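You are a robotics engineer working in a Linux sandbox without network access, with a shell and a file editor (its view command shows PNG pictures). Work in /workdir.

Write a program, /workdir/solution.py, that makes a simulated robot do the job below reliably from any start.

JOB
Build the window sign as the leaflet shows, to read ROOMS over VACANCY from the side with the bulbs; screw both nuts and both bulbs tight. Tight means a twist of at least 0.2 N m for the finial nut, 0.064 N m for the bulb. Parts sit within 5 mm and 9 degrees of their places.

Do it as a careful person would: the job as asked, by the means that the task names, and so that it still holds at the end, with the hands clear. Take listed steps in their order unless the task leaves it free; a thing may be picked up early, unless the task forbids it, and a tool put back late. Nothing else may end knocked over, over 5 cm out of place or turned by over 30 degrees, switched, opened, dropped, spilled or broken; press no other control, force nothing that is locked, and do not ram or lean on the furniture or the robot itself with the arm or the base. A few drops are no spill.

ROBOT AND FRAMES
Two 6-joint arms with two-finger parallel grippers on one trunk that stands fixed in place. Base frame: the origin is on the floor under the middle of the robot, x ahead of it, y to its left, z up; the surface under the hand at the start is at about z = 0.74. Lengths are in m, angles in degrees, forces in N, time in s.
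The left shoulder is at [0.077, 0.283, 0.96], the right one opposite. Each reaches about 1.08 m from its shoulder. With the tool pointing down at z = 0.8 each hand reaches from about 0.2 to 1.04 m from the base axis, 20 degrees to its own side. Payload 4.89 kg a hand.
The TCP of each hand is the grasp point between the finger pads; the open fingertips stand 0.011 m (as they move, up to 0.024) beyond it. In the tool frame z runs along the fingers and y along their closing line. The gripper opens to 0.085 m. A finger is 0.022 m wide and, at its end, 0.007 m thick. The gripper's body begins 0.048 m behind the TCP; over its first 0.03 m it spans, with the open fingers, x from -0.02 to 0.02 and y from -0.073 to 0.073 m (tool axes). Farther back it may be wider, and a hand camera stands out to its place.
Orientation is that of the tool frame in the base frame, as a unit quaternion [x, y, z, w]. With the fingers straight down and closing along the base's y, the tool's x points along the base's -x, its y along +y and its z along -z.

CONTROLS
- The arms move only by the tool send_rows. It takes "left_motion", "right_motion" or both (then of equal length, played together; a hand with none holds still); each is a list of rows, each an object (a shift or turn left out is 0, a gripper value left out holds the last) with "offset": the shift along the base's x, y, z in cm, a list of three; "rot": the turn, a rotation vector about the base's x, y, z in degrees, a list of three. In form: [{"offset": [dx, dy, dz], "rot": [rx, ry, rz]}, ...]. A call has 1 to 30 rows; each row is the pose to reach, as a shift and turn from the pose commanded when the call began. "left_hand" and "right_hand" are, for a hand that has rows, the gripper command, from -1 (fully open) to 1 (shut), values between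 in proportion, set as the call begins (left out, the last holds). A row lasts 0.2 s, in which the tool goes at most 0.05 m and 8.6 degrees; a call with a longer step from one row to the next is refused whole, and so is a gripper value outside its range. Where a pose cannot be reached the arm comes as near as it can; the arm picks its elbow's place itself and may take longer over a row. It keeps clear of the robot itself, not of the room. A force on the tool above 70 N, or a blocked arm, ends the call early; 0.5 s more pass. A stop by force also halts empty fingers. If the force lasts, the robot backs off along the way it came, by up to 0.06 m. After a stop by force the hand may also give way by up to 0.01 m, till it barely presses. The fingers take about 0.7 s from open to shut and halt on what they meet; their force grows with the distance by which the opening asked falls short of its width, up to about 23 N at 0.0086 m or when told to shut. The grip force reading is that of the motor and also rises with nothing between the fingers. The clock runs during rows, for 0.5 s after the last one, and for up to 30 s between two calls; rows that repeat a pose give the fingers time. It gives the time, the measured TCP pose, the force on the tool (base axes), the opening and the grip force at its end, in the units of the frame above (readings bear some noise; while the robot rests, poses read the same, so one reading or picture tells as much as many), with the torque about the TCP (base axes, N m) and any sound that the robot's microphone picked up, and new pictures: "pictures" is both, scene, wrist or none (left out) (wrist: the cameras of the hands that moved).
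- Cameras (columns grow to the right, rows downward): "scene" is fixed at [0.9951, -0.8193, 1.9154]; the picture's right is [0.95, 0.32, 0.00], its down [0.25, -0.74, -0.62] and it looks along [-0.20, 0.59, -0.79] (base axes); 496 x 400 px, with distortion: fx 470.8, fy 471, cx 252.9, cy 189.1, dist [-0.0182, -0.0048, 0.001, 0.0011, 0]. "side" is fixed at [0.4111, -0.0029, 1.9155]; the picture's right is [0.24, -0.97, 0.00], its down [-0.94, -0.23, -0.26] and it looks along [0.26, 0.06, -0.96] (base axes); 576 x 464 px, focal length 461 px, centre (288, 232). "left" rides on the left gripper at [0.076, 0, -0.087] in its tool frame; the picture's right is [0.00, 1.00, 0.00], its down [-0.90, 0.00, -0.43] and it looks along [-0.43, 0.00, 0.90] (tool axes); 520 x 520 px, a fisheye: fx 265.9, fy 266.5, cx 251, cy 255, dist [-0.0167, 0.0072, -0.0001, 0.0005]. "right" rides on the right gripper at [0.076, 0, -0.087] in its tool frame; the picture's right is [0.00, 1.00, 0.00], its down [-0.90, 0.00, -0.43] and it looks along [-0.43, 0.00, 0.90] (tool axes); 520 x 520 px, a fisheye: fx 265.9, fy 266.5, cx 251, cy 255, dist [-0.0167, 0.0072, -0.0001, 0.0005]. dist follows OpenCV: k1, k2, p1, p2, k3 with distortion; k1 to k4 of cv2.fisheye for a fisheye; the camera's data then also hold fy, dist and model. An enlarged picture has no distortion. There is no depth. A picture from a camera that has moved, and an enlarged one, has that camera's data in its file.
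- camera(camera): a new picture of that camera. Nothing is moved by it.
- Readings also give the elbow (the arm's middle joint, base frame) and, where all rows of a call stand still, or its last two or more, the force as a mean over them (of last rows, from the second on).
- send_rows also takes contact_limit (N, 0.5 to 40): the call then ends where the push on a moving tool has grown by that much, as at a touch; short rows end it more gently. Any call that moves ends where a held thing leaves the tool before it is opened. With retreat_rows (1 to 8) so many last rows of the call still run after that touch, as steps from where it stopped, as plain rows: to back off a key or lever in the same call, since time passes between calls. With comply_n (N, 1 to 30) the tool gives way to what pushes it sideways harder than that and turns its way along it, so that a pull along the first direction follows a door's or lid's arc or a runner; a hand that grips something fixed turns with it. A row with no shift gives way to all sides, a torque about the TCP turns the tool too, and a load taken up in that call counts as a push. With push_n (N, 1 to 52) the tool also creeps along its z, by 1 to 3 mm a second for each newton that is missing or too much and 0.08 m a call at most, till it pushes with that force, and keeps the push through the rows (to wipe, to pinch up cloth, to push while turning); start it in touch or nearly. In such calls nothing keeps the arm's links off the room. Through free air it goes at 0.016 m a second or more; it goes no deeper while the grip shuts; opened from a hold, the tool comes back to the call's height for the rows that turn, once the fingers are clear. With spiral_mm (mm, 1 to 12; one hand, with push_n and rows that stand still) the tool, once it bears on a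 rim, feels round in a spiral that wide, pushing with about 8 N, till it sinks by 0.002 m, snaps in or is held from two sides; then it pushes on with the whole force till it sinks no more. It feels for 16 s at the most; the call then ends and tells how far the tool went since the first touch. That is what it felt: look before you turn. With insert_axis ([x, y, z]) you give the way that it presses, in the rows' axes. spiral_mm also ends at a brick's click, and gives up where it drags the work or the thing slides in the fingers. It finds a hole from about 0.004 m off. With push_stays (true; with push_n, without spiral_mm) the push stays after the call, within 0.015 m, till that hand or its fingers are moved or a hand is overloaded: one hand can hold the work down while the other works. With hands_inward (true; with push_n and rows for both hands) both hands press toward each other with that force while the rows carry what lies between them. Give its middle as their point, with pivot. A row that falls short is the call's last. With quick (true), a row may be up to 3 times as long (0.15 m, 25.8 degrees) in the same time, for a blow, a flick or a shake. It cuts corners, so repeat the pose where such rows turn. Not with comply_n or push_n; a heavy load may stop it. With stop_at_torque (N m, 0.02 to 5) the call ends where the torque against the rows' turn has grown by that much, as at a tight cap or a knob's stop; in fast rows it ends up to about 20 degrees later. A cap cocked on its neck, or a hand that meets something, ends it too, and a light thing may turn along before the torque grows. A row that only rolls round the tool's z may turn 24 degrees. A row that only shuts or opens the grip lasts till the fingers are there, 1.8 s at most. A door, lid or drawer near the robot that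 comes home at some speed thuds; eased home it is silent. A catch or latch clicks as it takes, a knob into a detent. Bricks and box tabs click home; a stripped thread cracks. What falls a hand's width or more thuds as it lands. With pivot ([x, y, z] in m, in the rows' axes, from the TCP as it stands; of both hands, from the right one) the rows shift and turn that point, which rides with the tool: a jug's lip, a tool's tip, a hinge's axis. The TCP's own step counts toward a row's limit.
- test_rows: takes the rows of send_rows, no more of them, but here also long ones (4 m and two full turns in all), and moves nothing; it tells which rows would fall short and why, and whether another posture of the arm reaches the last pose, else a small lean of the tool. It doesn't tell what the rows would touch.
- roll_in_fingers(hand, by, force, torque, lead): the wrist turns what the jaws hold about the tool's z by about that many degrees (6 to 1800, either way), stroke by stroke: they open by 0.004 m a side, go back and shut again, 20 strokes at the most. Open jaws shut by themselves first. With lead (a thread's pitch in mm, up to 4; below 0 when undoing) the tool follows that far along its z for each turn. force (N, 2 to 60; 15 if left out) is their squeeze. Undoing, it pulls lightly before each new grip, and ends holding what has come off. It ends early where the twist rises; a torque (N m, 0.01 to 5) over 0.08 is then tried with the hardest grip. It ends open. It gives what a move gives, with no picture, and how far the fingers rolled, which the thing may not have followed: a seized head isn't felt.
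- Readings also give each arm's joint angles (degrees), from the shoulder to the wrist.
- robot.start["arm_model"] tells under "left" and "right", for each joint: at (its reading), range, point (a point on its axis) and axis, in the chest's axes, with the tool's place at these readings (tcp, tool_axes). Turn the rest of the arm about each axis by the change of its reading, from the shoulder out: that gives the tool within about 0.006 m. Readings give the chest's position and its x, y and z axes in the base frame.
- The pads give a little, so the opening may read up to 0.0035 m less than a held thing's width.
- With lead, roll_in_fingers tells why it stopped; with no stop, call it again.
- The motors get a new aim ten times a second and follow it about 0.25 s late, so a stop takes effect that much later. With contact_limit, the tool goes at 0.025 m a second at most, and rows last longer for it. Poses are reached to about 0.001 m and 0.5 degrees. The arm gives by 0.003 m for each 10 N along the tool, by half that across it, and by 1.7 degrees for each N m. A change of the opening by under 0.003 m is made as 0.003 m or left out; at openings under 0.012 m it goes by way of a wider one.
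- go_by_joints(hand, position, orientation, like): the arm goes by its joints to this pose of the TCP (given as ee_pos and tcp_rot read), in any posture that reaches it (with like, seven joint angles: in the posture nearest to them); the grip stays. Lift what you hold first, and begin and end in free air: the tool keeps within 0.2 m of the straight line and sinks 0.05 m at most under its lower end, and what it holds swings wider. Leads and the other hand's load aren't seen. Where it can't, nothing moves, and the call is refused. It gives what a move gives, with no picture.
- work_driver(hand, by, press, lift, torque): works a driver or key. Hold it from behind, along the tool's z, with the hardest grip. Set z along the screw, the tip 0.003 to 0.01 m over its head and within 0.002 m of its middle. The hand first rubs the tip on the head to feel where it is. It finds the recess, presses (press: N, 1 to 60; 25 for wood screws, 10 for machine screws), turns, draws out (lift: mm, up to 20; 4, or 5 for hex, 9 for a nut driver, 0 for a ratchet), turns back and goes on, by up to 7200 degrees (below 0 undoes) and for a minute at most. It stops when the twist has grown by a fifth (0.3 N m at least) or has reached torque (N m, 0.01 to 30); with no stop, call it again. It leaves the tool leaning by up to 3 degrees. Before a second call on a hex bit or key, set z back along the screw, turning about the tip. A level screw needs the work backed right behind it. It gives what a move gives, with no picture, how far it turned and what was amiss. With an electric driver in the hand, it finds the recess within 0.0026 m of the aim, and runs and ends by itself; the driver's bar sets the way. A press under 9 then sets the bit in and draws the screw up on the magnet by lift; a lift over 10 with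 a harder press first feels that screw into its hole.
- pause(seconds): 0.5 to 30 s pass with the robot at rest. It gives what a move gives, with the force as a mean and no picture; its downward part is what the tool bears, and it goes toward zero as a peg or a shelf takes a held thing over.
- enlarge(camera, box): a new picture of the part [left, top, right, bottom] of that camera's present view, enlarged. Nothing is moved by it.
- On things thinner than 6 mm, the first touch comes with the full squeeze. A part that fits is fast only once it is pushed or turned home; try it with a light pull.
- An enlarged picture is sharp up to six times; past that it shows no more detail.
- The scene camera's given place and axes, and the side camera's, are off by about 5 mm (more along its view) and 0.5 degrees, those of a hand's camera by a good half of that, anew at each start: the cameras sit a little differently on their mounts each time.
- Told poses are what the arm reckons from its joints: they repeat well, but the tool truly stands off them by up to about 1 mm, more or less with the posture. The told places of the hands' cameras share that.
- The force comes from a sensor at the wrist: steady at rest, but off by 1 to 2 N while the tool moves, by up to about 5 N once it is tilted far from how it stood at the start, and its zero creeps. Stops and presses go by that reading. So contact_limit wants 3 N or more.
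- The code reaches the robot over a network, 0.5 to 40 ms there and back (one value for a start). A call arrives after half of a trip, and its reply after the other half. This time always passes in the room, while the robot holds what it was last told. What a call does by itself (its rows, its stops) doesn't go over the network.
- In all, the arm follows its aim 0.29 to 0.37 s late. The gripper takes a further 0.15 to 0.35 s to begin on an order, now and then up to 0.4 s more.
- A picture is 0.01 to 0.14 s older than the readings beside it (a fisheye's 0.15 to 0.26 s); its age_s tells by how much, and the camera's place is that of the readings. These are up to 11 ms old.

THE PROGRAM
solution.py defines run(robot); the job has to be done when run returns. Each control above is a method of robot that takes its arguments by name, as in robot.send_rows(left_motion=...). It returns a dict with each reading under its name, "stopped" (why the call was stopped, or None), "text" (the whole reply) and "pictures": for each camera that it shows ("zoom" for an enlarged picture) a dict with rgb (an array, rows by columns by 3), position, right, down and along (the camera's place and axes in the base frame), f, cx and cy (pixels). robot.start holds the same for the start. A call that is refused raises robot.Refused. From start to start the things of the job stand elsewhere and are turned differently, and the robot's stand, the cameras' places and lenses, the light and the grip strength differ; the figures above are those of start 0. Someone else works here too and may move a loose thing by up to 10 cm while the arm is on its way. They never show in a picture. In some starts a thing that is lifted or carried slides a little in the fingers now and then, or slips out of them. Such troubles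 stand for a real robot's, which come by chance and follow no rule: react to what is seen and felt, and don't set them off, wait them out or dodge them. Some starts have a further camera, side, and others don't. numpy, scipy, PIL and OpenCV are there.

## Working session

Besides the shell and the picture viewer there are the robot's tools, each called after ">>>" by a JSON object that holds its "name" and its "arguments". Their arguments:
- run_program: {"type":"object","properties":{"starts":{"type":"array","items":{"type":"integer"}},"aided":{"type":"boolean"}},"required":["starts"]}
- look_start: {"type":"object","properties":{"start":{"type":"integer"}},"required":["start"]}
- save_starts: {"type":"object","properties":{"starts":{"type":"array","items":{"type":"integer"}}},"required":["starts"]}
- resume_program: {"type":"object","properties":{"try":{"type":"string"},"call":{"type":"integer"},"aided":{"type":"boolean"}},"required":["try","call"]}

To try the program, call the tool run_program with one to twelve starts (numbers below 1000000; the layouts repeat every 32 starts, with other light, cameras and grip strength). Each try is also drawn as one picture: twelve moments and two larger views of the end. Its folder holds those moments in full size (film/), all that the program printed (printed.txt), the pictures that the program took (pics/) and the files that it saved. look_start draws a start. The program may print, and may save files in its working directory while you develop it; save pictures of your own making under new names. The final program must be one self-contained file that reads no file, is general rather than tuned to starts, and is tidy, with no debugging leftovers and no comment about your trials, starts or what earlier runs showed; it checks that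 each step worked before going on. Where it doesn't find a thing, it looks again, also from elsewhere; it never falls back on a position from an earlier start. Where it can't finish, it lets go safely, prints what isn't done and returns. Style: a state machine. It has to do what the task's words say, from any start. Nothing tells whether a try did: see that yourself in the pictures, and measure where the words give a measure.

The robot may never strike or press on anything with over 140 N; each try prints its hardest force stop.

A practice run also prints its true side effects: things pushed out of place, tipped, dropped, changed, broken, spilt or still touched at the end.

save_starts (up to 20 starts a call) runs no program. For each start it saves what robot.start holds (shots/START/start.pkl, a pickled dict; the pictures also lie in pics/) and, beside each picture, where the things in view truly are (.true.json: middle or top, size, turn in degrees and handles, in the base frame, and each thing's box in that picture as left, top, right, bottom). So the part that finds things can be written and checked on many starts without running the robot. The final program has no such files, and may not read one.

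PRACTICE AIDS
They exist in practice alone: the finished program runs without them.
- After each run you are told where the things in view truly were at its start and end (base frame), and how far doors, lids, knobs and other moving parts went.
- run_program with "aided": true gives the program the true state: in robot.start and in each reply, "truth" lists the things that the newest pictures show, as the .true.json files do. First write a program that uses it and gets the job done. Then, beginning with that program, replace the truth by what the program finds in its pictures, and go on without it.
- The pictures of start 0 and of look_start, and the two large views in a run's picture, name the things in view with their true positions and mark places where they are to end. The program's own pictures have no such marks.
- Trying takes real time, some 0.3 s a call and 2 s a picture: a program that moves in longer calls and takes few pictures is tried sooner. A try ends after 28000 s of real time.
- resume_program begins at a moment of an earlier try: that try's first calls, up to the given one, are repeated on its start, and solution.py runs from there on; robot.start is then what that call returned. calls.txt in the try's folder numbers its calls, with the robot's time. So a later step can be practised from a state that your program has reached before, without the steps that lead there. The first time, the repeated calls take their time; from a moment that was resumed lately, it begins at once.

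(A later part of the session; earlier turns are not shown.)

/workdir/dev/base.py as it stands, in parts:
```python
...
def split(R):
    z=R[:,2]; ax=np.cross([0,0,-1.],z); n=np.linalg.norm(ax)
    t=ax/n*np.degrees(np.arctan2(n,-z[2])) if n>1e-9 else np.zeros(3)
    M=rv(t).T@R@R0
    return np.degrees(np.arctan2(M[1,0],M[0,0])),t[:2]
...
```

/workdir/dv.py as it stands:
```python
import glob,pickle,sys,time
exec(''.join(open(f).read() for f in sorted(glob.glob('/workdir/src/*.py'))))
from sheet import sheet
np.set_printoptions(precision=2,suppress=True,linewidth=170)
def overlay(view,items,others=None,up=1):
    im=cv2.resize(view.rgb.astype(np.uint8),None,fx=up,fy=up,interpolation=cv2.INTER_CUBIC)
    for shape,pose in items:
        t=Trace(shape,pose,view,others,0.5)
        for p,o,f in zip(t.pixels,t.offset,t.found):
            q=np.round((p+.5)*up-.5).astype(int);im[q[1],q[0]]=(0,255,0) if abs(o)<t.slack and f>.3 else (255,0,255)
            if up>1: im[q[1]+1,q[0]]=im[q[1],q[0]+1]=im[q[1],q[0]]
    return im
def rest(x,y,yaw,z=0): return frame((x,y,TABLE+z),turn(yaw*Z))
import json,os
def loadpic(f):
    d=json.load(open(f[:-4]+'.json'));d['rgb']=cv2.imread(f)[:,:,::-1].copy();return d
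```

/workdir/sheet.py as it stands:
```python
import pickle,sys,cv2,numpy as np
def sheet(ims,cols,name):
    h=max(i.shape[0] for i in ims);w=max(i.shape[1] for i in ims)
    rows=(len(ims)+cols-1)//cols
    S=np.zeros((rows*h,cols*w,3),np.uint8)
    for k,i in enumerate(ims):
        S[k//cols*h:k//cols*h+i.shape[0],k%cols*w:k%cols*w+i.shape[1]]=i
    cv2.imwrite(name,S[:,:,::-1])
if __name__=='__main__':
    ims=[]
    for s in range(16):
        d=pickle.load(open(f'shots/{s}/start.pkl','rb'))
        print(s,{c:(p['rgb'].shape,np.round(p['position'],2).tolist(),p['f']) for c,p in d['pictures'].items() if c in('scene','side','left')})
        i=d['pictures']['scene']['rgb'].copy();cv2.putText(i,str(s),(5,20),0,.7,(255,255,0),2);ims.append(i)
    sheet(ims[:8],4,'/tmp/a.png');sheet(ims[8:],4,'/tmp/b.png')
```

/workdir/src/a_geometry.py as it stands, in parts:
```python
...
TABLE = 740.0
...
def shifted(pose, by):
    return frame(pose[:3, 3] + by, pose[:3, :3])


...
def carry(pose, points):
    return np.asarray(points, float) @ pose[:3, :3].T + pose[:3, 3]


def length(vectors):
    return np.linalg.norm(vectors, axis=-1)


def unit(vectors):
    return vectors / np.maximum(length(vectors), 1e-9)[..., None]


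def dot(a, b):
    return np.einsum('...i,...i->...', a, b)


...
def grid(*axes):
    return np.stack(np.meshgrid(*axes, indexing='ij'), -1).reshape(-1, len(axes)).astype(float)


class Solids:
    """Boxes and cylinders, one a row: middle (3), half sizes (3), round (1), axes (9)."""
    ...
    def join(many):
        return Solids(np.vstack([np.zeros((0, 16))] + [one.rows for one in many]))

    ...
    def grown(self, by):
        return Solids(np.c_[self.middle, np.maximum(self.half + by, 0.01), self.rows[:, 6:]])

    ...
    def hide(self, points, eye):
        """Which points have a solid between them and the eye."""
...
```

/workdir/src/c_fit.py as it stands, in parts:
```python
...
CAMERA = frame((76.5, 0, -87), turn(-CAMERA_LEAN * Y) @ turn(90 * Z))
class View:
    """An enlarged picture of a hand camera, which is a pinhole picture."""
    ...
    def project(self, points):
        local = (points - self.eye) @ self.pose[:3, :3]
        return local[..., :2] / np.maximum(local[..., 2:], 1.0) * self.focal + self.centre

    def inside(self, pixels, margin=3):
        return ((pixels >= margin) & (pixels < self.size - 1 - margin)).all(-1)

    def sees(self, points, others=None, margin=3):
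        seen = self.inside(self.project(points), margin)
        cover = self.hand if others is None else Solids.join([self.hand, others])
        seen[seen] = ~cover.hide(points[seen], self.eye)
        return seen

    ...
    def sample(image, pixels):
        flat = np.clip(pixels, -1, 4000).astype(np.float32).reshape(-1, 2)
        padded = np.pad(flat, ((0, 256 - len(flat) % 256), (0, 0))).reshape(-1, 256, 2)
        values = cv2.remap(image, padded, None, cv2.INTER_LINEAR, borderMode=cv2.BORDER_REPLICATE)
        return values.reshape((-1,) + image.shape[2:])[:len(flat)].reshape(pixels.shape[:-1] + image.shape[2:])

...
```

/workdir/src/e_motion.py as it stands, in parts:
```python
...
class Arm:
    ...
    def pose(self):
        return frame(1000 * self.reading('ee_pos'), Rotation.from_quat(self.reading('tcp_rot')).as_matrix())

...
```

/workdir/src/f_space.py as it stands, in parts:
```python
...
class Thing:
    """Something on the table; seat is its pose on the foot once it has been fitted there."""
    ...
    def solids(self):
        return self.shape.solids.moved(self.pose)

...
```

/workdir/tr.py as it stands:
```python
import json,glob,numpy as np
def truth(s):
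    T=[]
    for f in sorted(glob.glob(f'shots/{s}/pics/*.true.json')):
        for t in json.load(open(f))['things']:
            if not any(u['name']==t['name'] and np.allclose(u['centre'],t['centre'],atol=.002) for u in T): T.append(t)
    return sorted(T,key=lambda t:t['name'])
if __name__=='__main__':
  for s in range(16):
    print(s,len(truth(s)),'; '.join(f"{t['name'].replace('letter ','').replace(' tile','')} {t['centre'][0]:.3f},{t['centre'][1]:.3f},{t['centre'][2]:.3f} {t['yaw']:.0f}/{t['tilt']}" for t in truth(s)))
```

View /tmp/a.png

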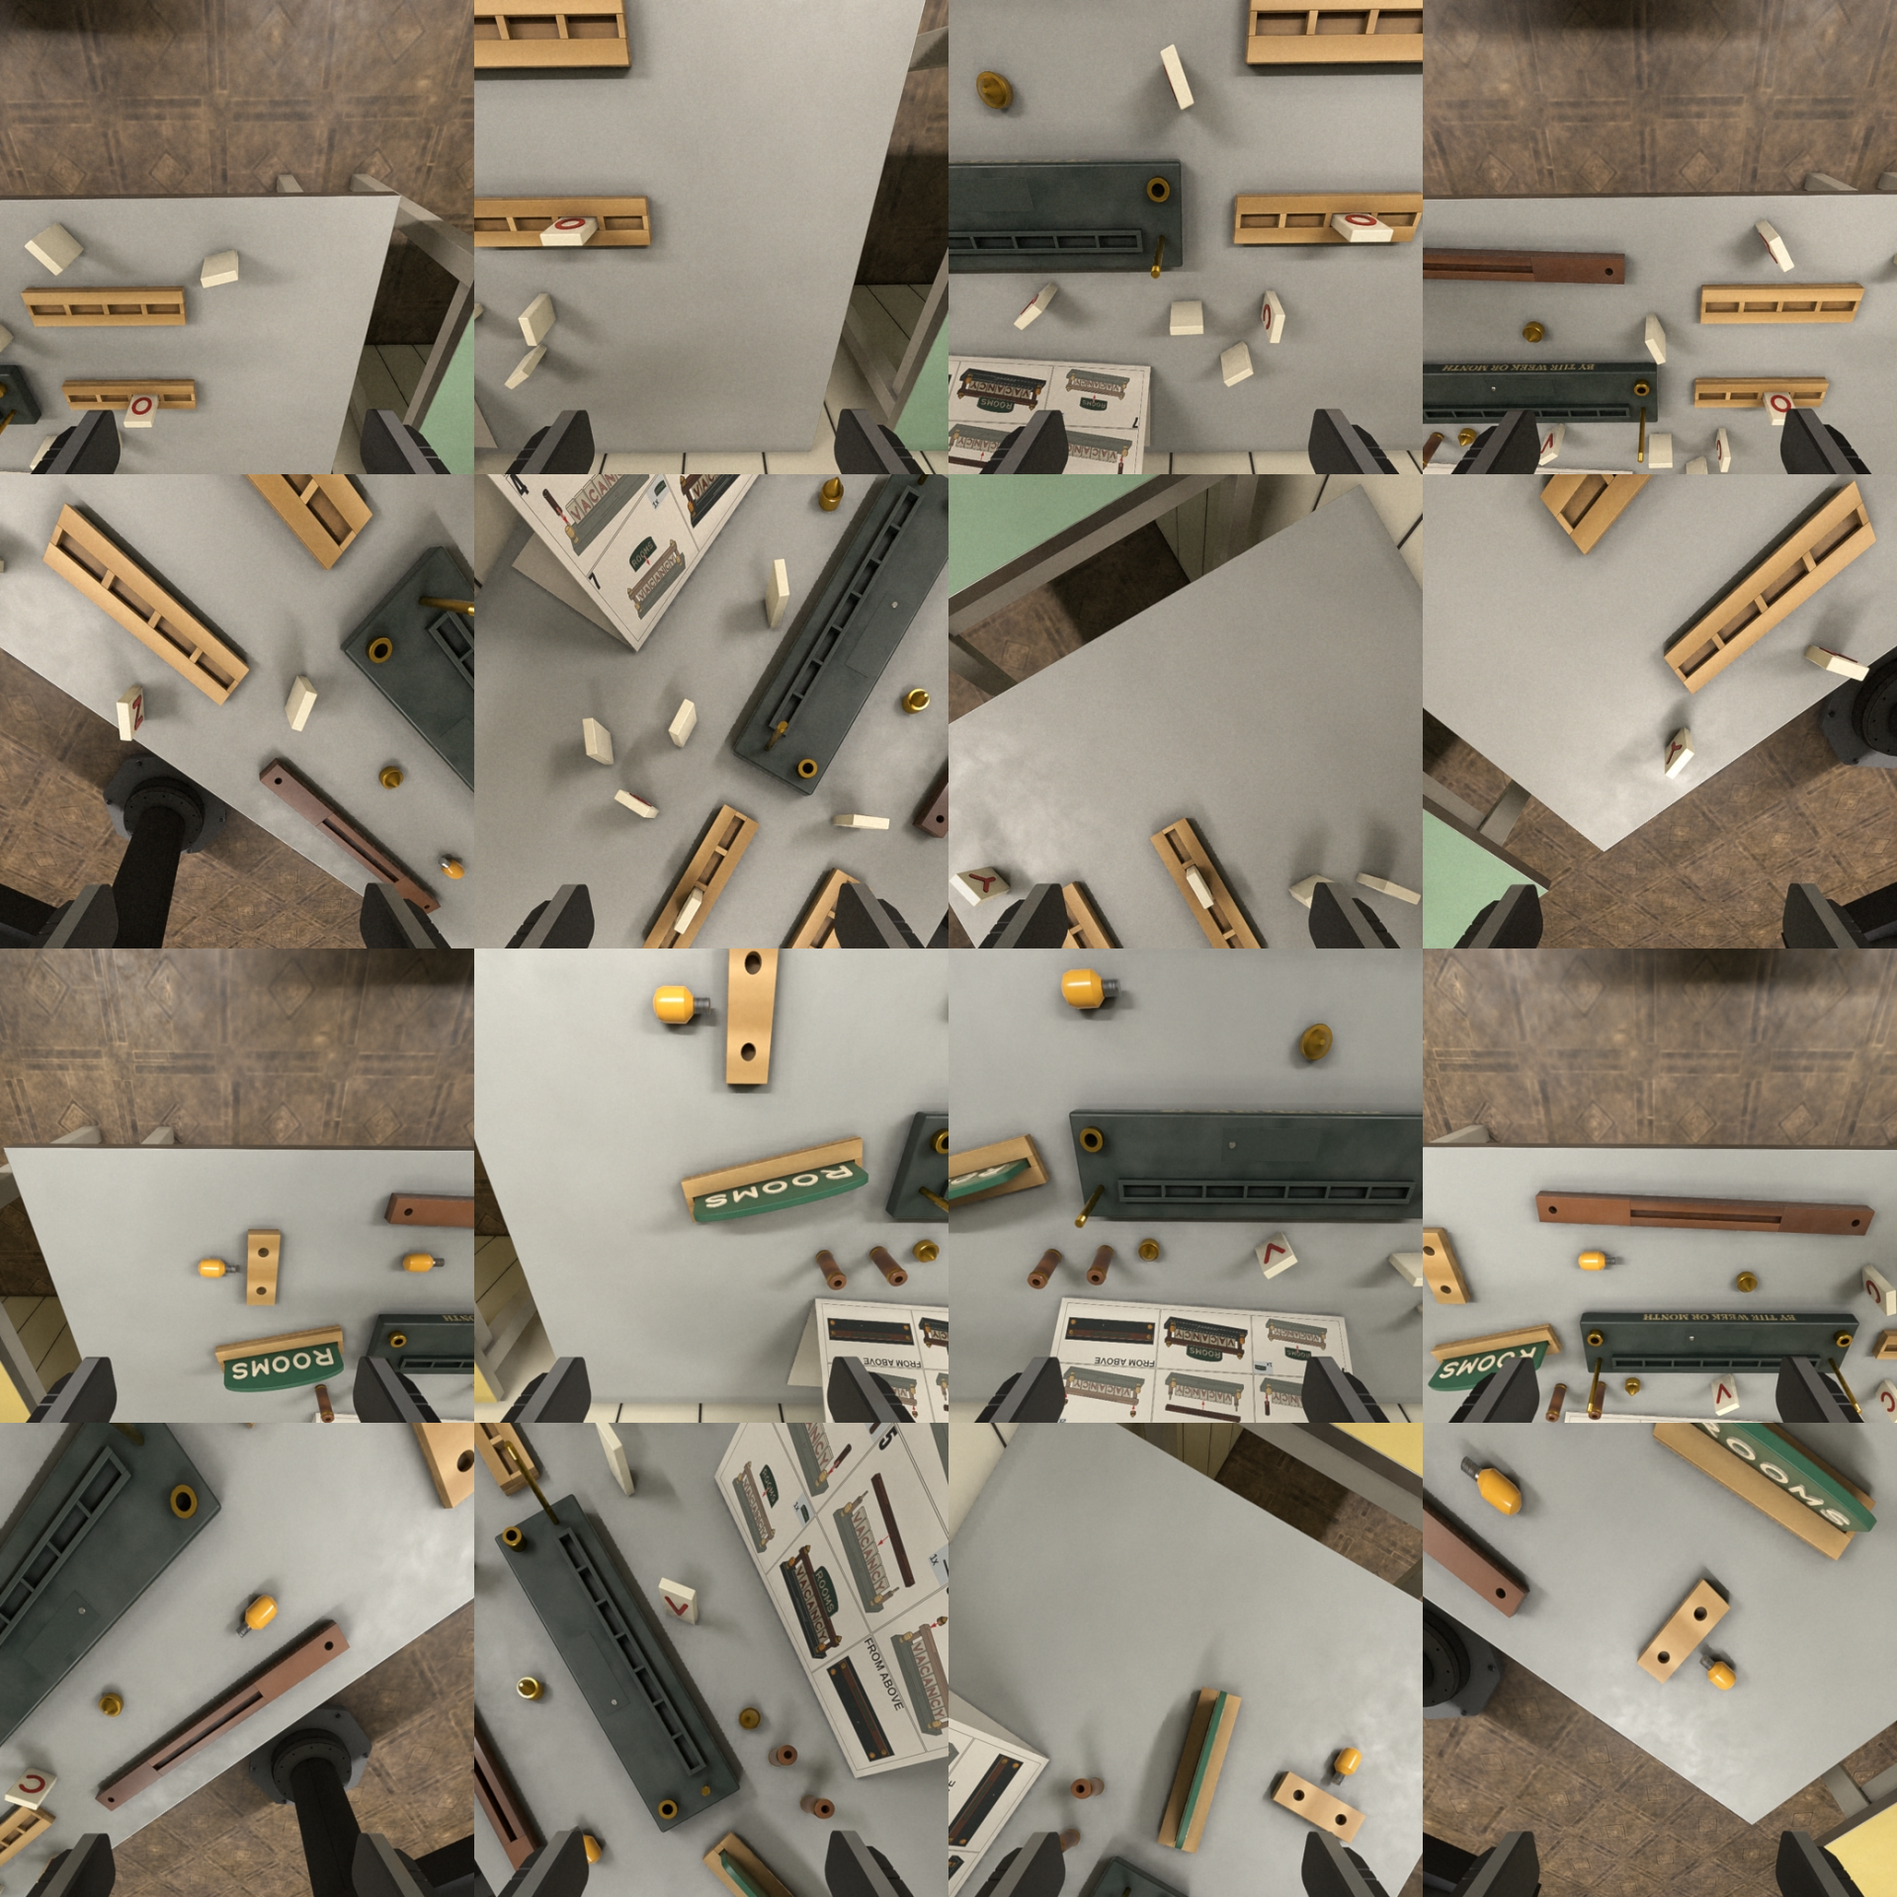

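```bash
cd /workdir; cat > dev/sv.py <<'E'
from dv import *
from tr import truth
def survey(s):
    f=sorted(glob.glob(f'/workdir/runs/*_start{s}/survey.pkl'))[-1]
    return [(n,View(p,CAMERA,w)) for n,p,w in pickle.load(open(f,'rb'))]
KIND={'bulb':'bulb','finial nut':'nut','pillar':'pillar','rooms board':'board','sign foot':'foot','top rail':'rail'}
def true_things(s):
    out=[]
    for t in truth(s%32):
        k=KIND.get(t['name'],'tile');c=np.array(t['centre'])*1000
        th=Thing(k,rest(c[0],c[1],t['yaw'],8 if k=='board' else 0));th.centre=c
        if k=='tile':th.letter=t['name'].split()[1].upper()
        out.append(th)
    return out
E
cat > dev/c1.py <<'E'
exec(open('dev/sv.py').read())
import collections
D=collections.defaultdict(list)
for s in range(32,41):
    vs=survey(s);T=true_things(s);line=[]
    T2=[t for t in T if t.kind!='bulb']
    b=[t for t in T if t.kind=='board'][0];T2.append(Thing('stand',shifted(b.pose,-8*Z)))
    for n,v in vs:
        L=np.log(cv2.GaussianBlur(v.rgb,(0,0),1.0)+4);F=np.dstack([L[...,0]-L[...,1],L[...,2]-L[...,1],L.mean(2)])
        P=grid(np.arange(580,1100,10.),np.arange(-620,620,10.),[TABLE]);P=P[v.sees(P)]
        f=v.sample(F,v.project(P));m=np.median(f,0)
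        for r in (.1,.05,.03): m=np.median(f[(length(f[:,:2]-m[:2])<r)&(abs(f[:,2]-m[2])<.4)],0)
        line.append(m)
        g=f[(length(f[:,:2]-m[:2])<.08)&(abs(f[:,2]-m[2])<.5)];D['table'].append(g-m)
        for t in T2:
            S=t.shape;p=carry(t.pose,S.skin);nr=S.skin_normals@t.pose[:3,:3].T
            ok=(dot(nr,unit(v.eye-p))>.4)&v.inside(v.project(p))
            if not ok.any():continue
            ok[ok]=v.sees(p[ok],Solids.join([u.solids.grown(3) for u in T2 if u is not t]+[t.solids.grown(-1)]))
            for d in grid((-3,3),(-3,3),(0,)): ok[ok]=t.solids.hide(v.eye+(p[ok]+d-v.eye)*1.3,v.eye)
            c=v.sample(F,v.project(p))-m
            for col in set(S.skin_colours[ok]): D[t.kind+':'+col].append(c[ok&(S.skin_colours==col)])
        for t in T:
            if t.kind=='bulb':
                p=t.centre+grid((-2,2),(-2,2),(0,));p=p[v.sees(p,Solids.join([u.solids for u in T2]))]
                D['bulb'].append(v.sample(F,v.project(p))-m)
    line=np.array(line);print(s,line[:8].mean(0),line[:8].std(0).round(3).tolist(),line[8:].mean(0),line[8:].std(0).round(3).tolist())
pickle.dump(dict(D),open('/tmp/D.pkl','wb'))
for k,v in D.items():
    v=np.vstack(v);print(k,len(v),*[np.percentile(v[:,i],(2,10,50,90,98)) for i in range(3)])
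E
python dev/c1.py
```

```text
32 [ 0.07 -0.13  5.03] [0.0010000000474974513, 0.004999999888241291, 0.0560000017285347] [ 0.04 -0.11  5.02] [0.0010000000474974513, 0.004000000189989805, 0.052000001072883606]
33 [ 0.06 -0.11  5.06] [0.0010000000474974513, 0.004999999888241291, 0.03099999949336052] [-0.   -0.06  5.03] [0.0010000000474974513, 0.004000000189989805, 0.06400000303983688]
34 [ 0.04 -0.1   5.08] [0.0020000000949949026, 0.004999999888241291, 0.04800000041723251] [ 0.02 -0.09  5.15] [0.0, 0.003000000026077032, 0.03700000047683716]
35 [ 0.05 -0.12  5.2 ] [0.0010000000474974513, 0.006000000052154064, 0.0689999982714653] [ 0.04 -0.1   5.11] [0.0010000000474974513, 0.004999999888241291, 0.05000000074505806]
36 [ 0.06 -0.1   5.12] [0.0010000000474974513, 0.006000000052154064, 0.06199999898672104] [ 0.09 -0.12  4.99] [0.0010000000474974513, 0.004000000189989805, 0.03999999910593033]
37 [ 0.03 -0.11  5.08] [0.0010000000474974513, 0.006000000052154064, 0.09200000017881393] [ 0.04 -0.09  5.12] [0.0010000000474974513, 0.004000000189989805, 0.07400000095367432]
38 [ 0.02 -0.09  5.12] [0.0010000000474974513, 0.004000000189989805, 0.05299999937415123] [ 0.01 -0.08  5.1 ] [0.0, 0.004000000189989805, 0.061000000685453415]
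39 [ 0.04 -0.08  5.07] [0.0010000000474974513, 0.004000000189989805, 0.05400000140070915] [ 0.01 -0.06  5.11] [0.0010000000474974513, 0.004000000189989805, 0.0689999982714653]
40 [-0.   -0.07  4.96] [0.0010000000474974513, 0.004000000189989805, 0.05400000140070915] [ 0.02 -0.06  5.03] [0.0010000000474974513, 0.003000000026077032, 0.05700000002980232]
table 223458 [-0.01 -0.01  0.    0.01  0.03] [-0.05 -0.02 -0.    0.01  0.02] [-0.39 -0.19 -0.    0.13  0.28]
tile:cream 4712 [-0.05  0.01  0.04  0.12  0.7 ] [-0.22 -0.16 -0.09 -0.06 -0.  ] [-0.9  -0.38  0.04  0.35  0.42]
foot:dark 42959 [-0.17 -0.12 -0.08 -0.03  0.05] [-0.24 -0.11 -0.05 -0.01  0.01] [-1.94 -1.45 -0.96 -0.64 -0.45]
foot:brass 2715 [-0.08 -0.03  0.17  0.25  0.29] [-1.37 -1.17 -0.78 -0.14 -0.06] [-2.23 -1.93 -1.2  -0.66 -0.33]
bulb 365 [0.16 0.23 0.3  0.33 0.34] [-1.12 -1.08 -0.98 -0.65 -0.32] [-0.54 -0.37 -0.21 -0.01  0.13]
nut:brass 2827 [0.08 0.19 0.27 0.33 0.36] [-1.57 -1.38 -1.06 -0.58 -0.25] [-1.4  -1.19 -0.91 -0.54 -0.09]
pillar:brown 1903 [0.08 0.19 0.29 0.36 0.4 ] [-0.64 -0.5  -0.24 -0.13 -0.05] [-1.27 -1.15 -0.93 -0.67 -0.41]
pillar:brass 172 [0.1  0.21 0.29 0.35 0.38] [-0.71 -0.63 -0.46 -0.17 -0.08] [-1.11 -1.05 -0.9  -0.74 -0.57]
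rail:brown 8477 [-0.01  0.06  0.29  0.38  0.44] [-0.42 -0.33 -0.18  0.01  0.07] [-1.95 -1.37 -0.59 -0.02  0.39]
stand:wood 5044 [0.05 0.16 0.2  0.23 0.25] [-0.5  -0.43 -0.36 -0.31 -0.19] [-1.28 -0.99 -0.3  -0.15 -0.09]
board:green 6993 [-0.5  -0.47 -0.19  0.03  0.12] [-0.38 -0.33 -0.22 -0.1  -0.09] [-1.17 -1.04 -0.74  0.03  0.16]
```

```bash
cd /workdir; cat > dev/c2.py <<'E'
exec(open('dev/sv.py').read())
COL={'cream':((-0.015,-0.26,-0.6),(0.085,-0.05,2)),'dark':((-0.2,-0.25,-3),(-0.025,0.1,-0.5)),
'green':((-0.8,-0.5,-2),(-0.2,0.0,0.3)),'brown':((0.17,-0.42,-2),(0.5,0.1,-0.1)),'wood':((0.13,-0.52,-1.2),(0.27,-0.27,0.4)),
'brass':((0.1,-2,-2.5),(0.42,-0.52,-0.45)),'orange':((0.15,-2,-0.55),(0.42,-0.55,0.5)),'red':((0.5,-0.3,-2),(2,0.3,0.3))}
SHOW={'cream':(255,255,200),'dark':(0,60,90),'green':(0,220,0),'brown':(140,40,140),'wood':(200,150,100),'brass':(150,150,0),'orange':(255,120,0),'red':(255,0,0)}
ims=[]
for s,ks in((39,(2,10,13)),(32,(3,5,11)),(35,(3,9,12)),(36,(1,4,13))):
    vs=survey(s)
    for k in ks:
        v=vs[k][1]
        L=np.log(cv2.GaussianBlur(v.rgb,(0,0),1.0)+4);F=np.dstack([L[...,0]-L[...,1],L[...,2]-L[...,1],L.mean(2)])
        P=grid(np.arange(580,1100,10.),np.arange(-620,620,10.),[TABLE]);P=P[v.sees(P)]
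        f=v.sample(F,v.project(P));m=np.median(f,0)
        for r in (.1,.05,.03): m=np.median(f[(length(f[:,:2]-m[:2])<r)&(abs(f[:,2]-m[2])<.4)],0)
        F=F-m;im=np.full(F.shape,90,np.uint8)
        for c,(lo,hi) in COL.items(): im[((F>lo)&(F<hi)).all(2)]=SHOW[c]
        ims+=[cv2.resize(i,(320,320),interpolation=cv2.INTER_AREA) for i in(v.rgb.astype(np.uint8),im)]
sheet(ims,6,'/tmp/a.png')
E
python dev/c2.py
```

```text
(no output)
```

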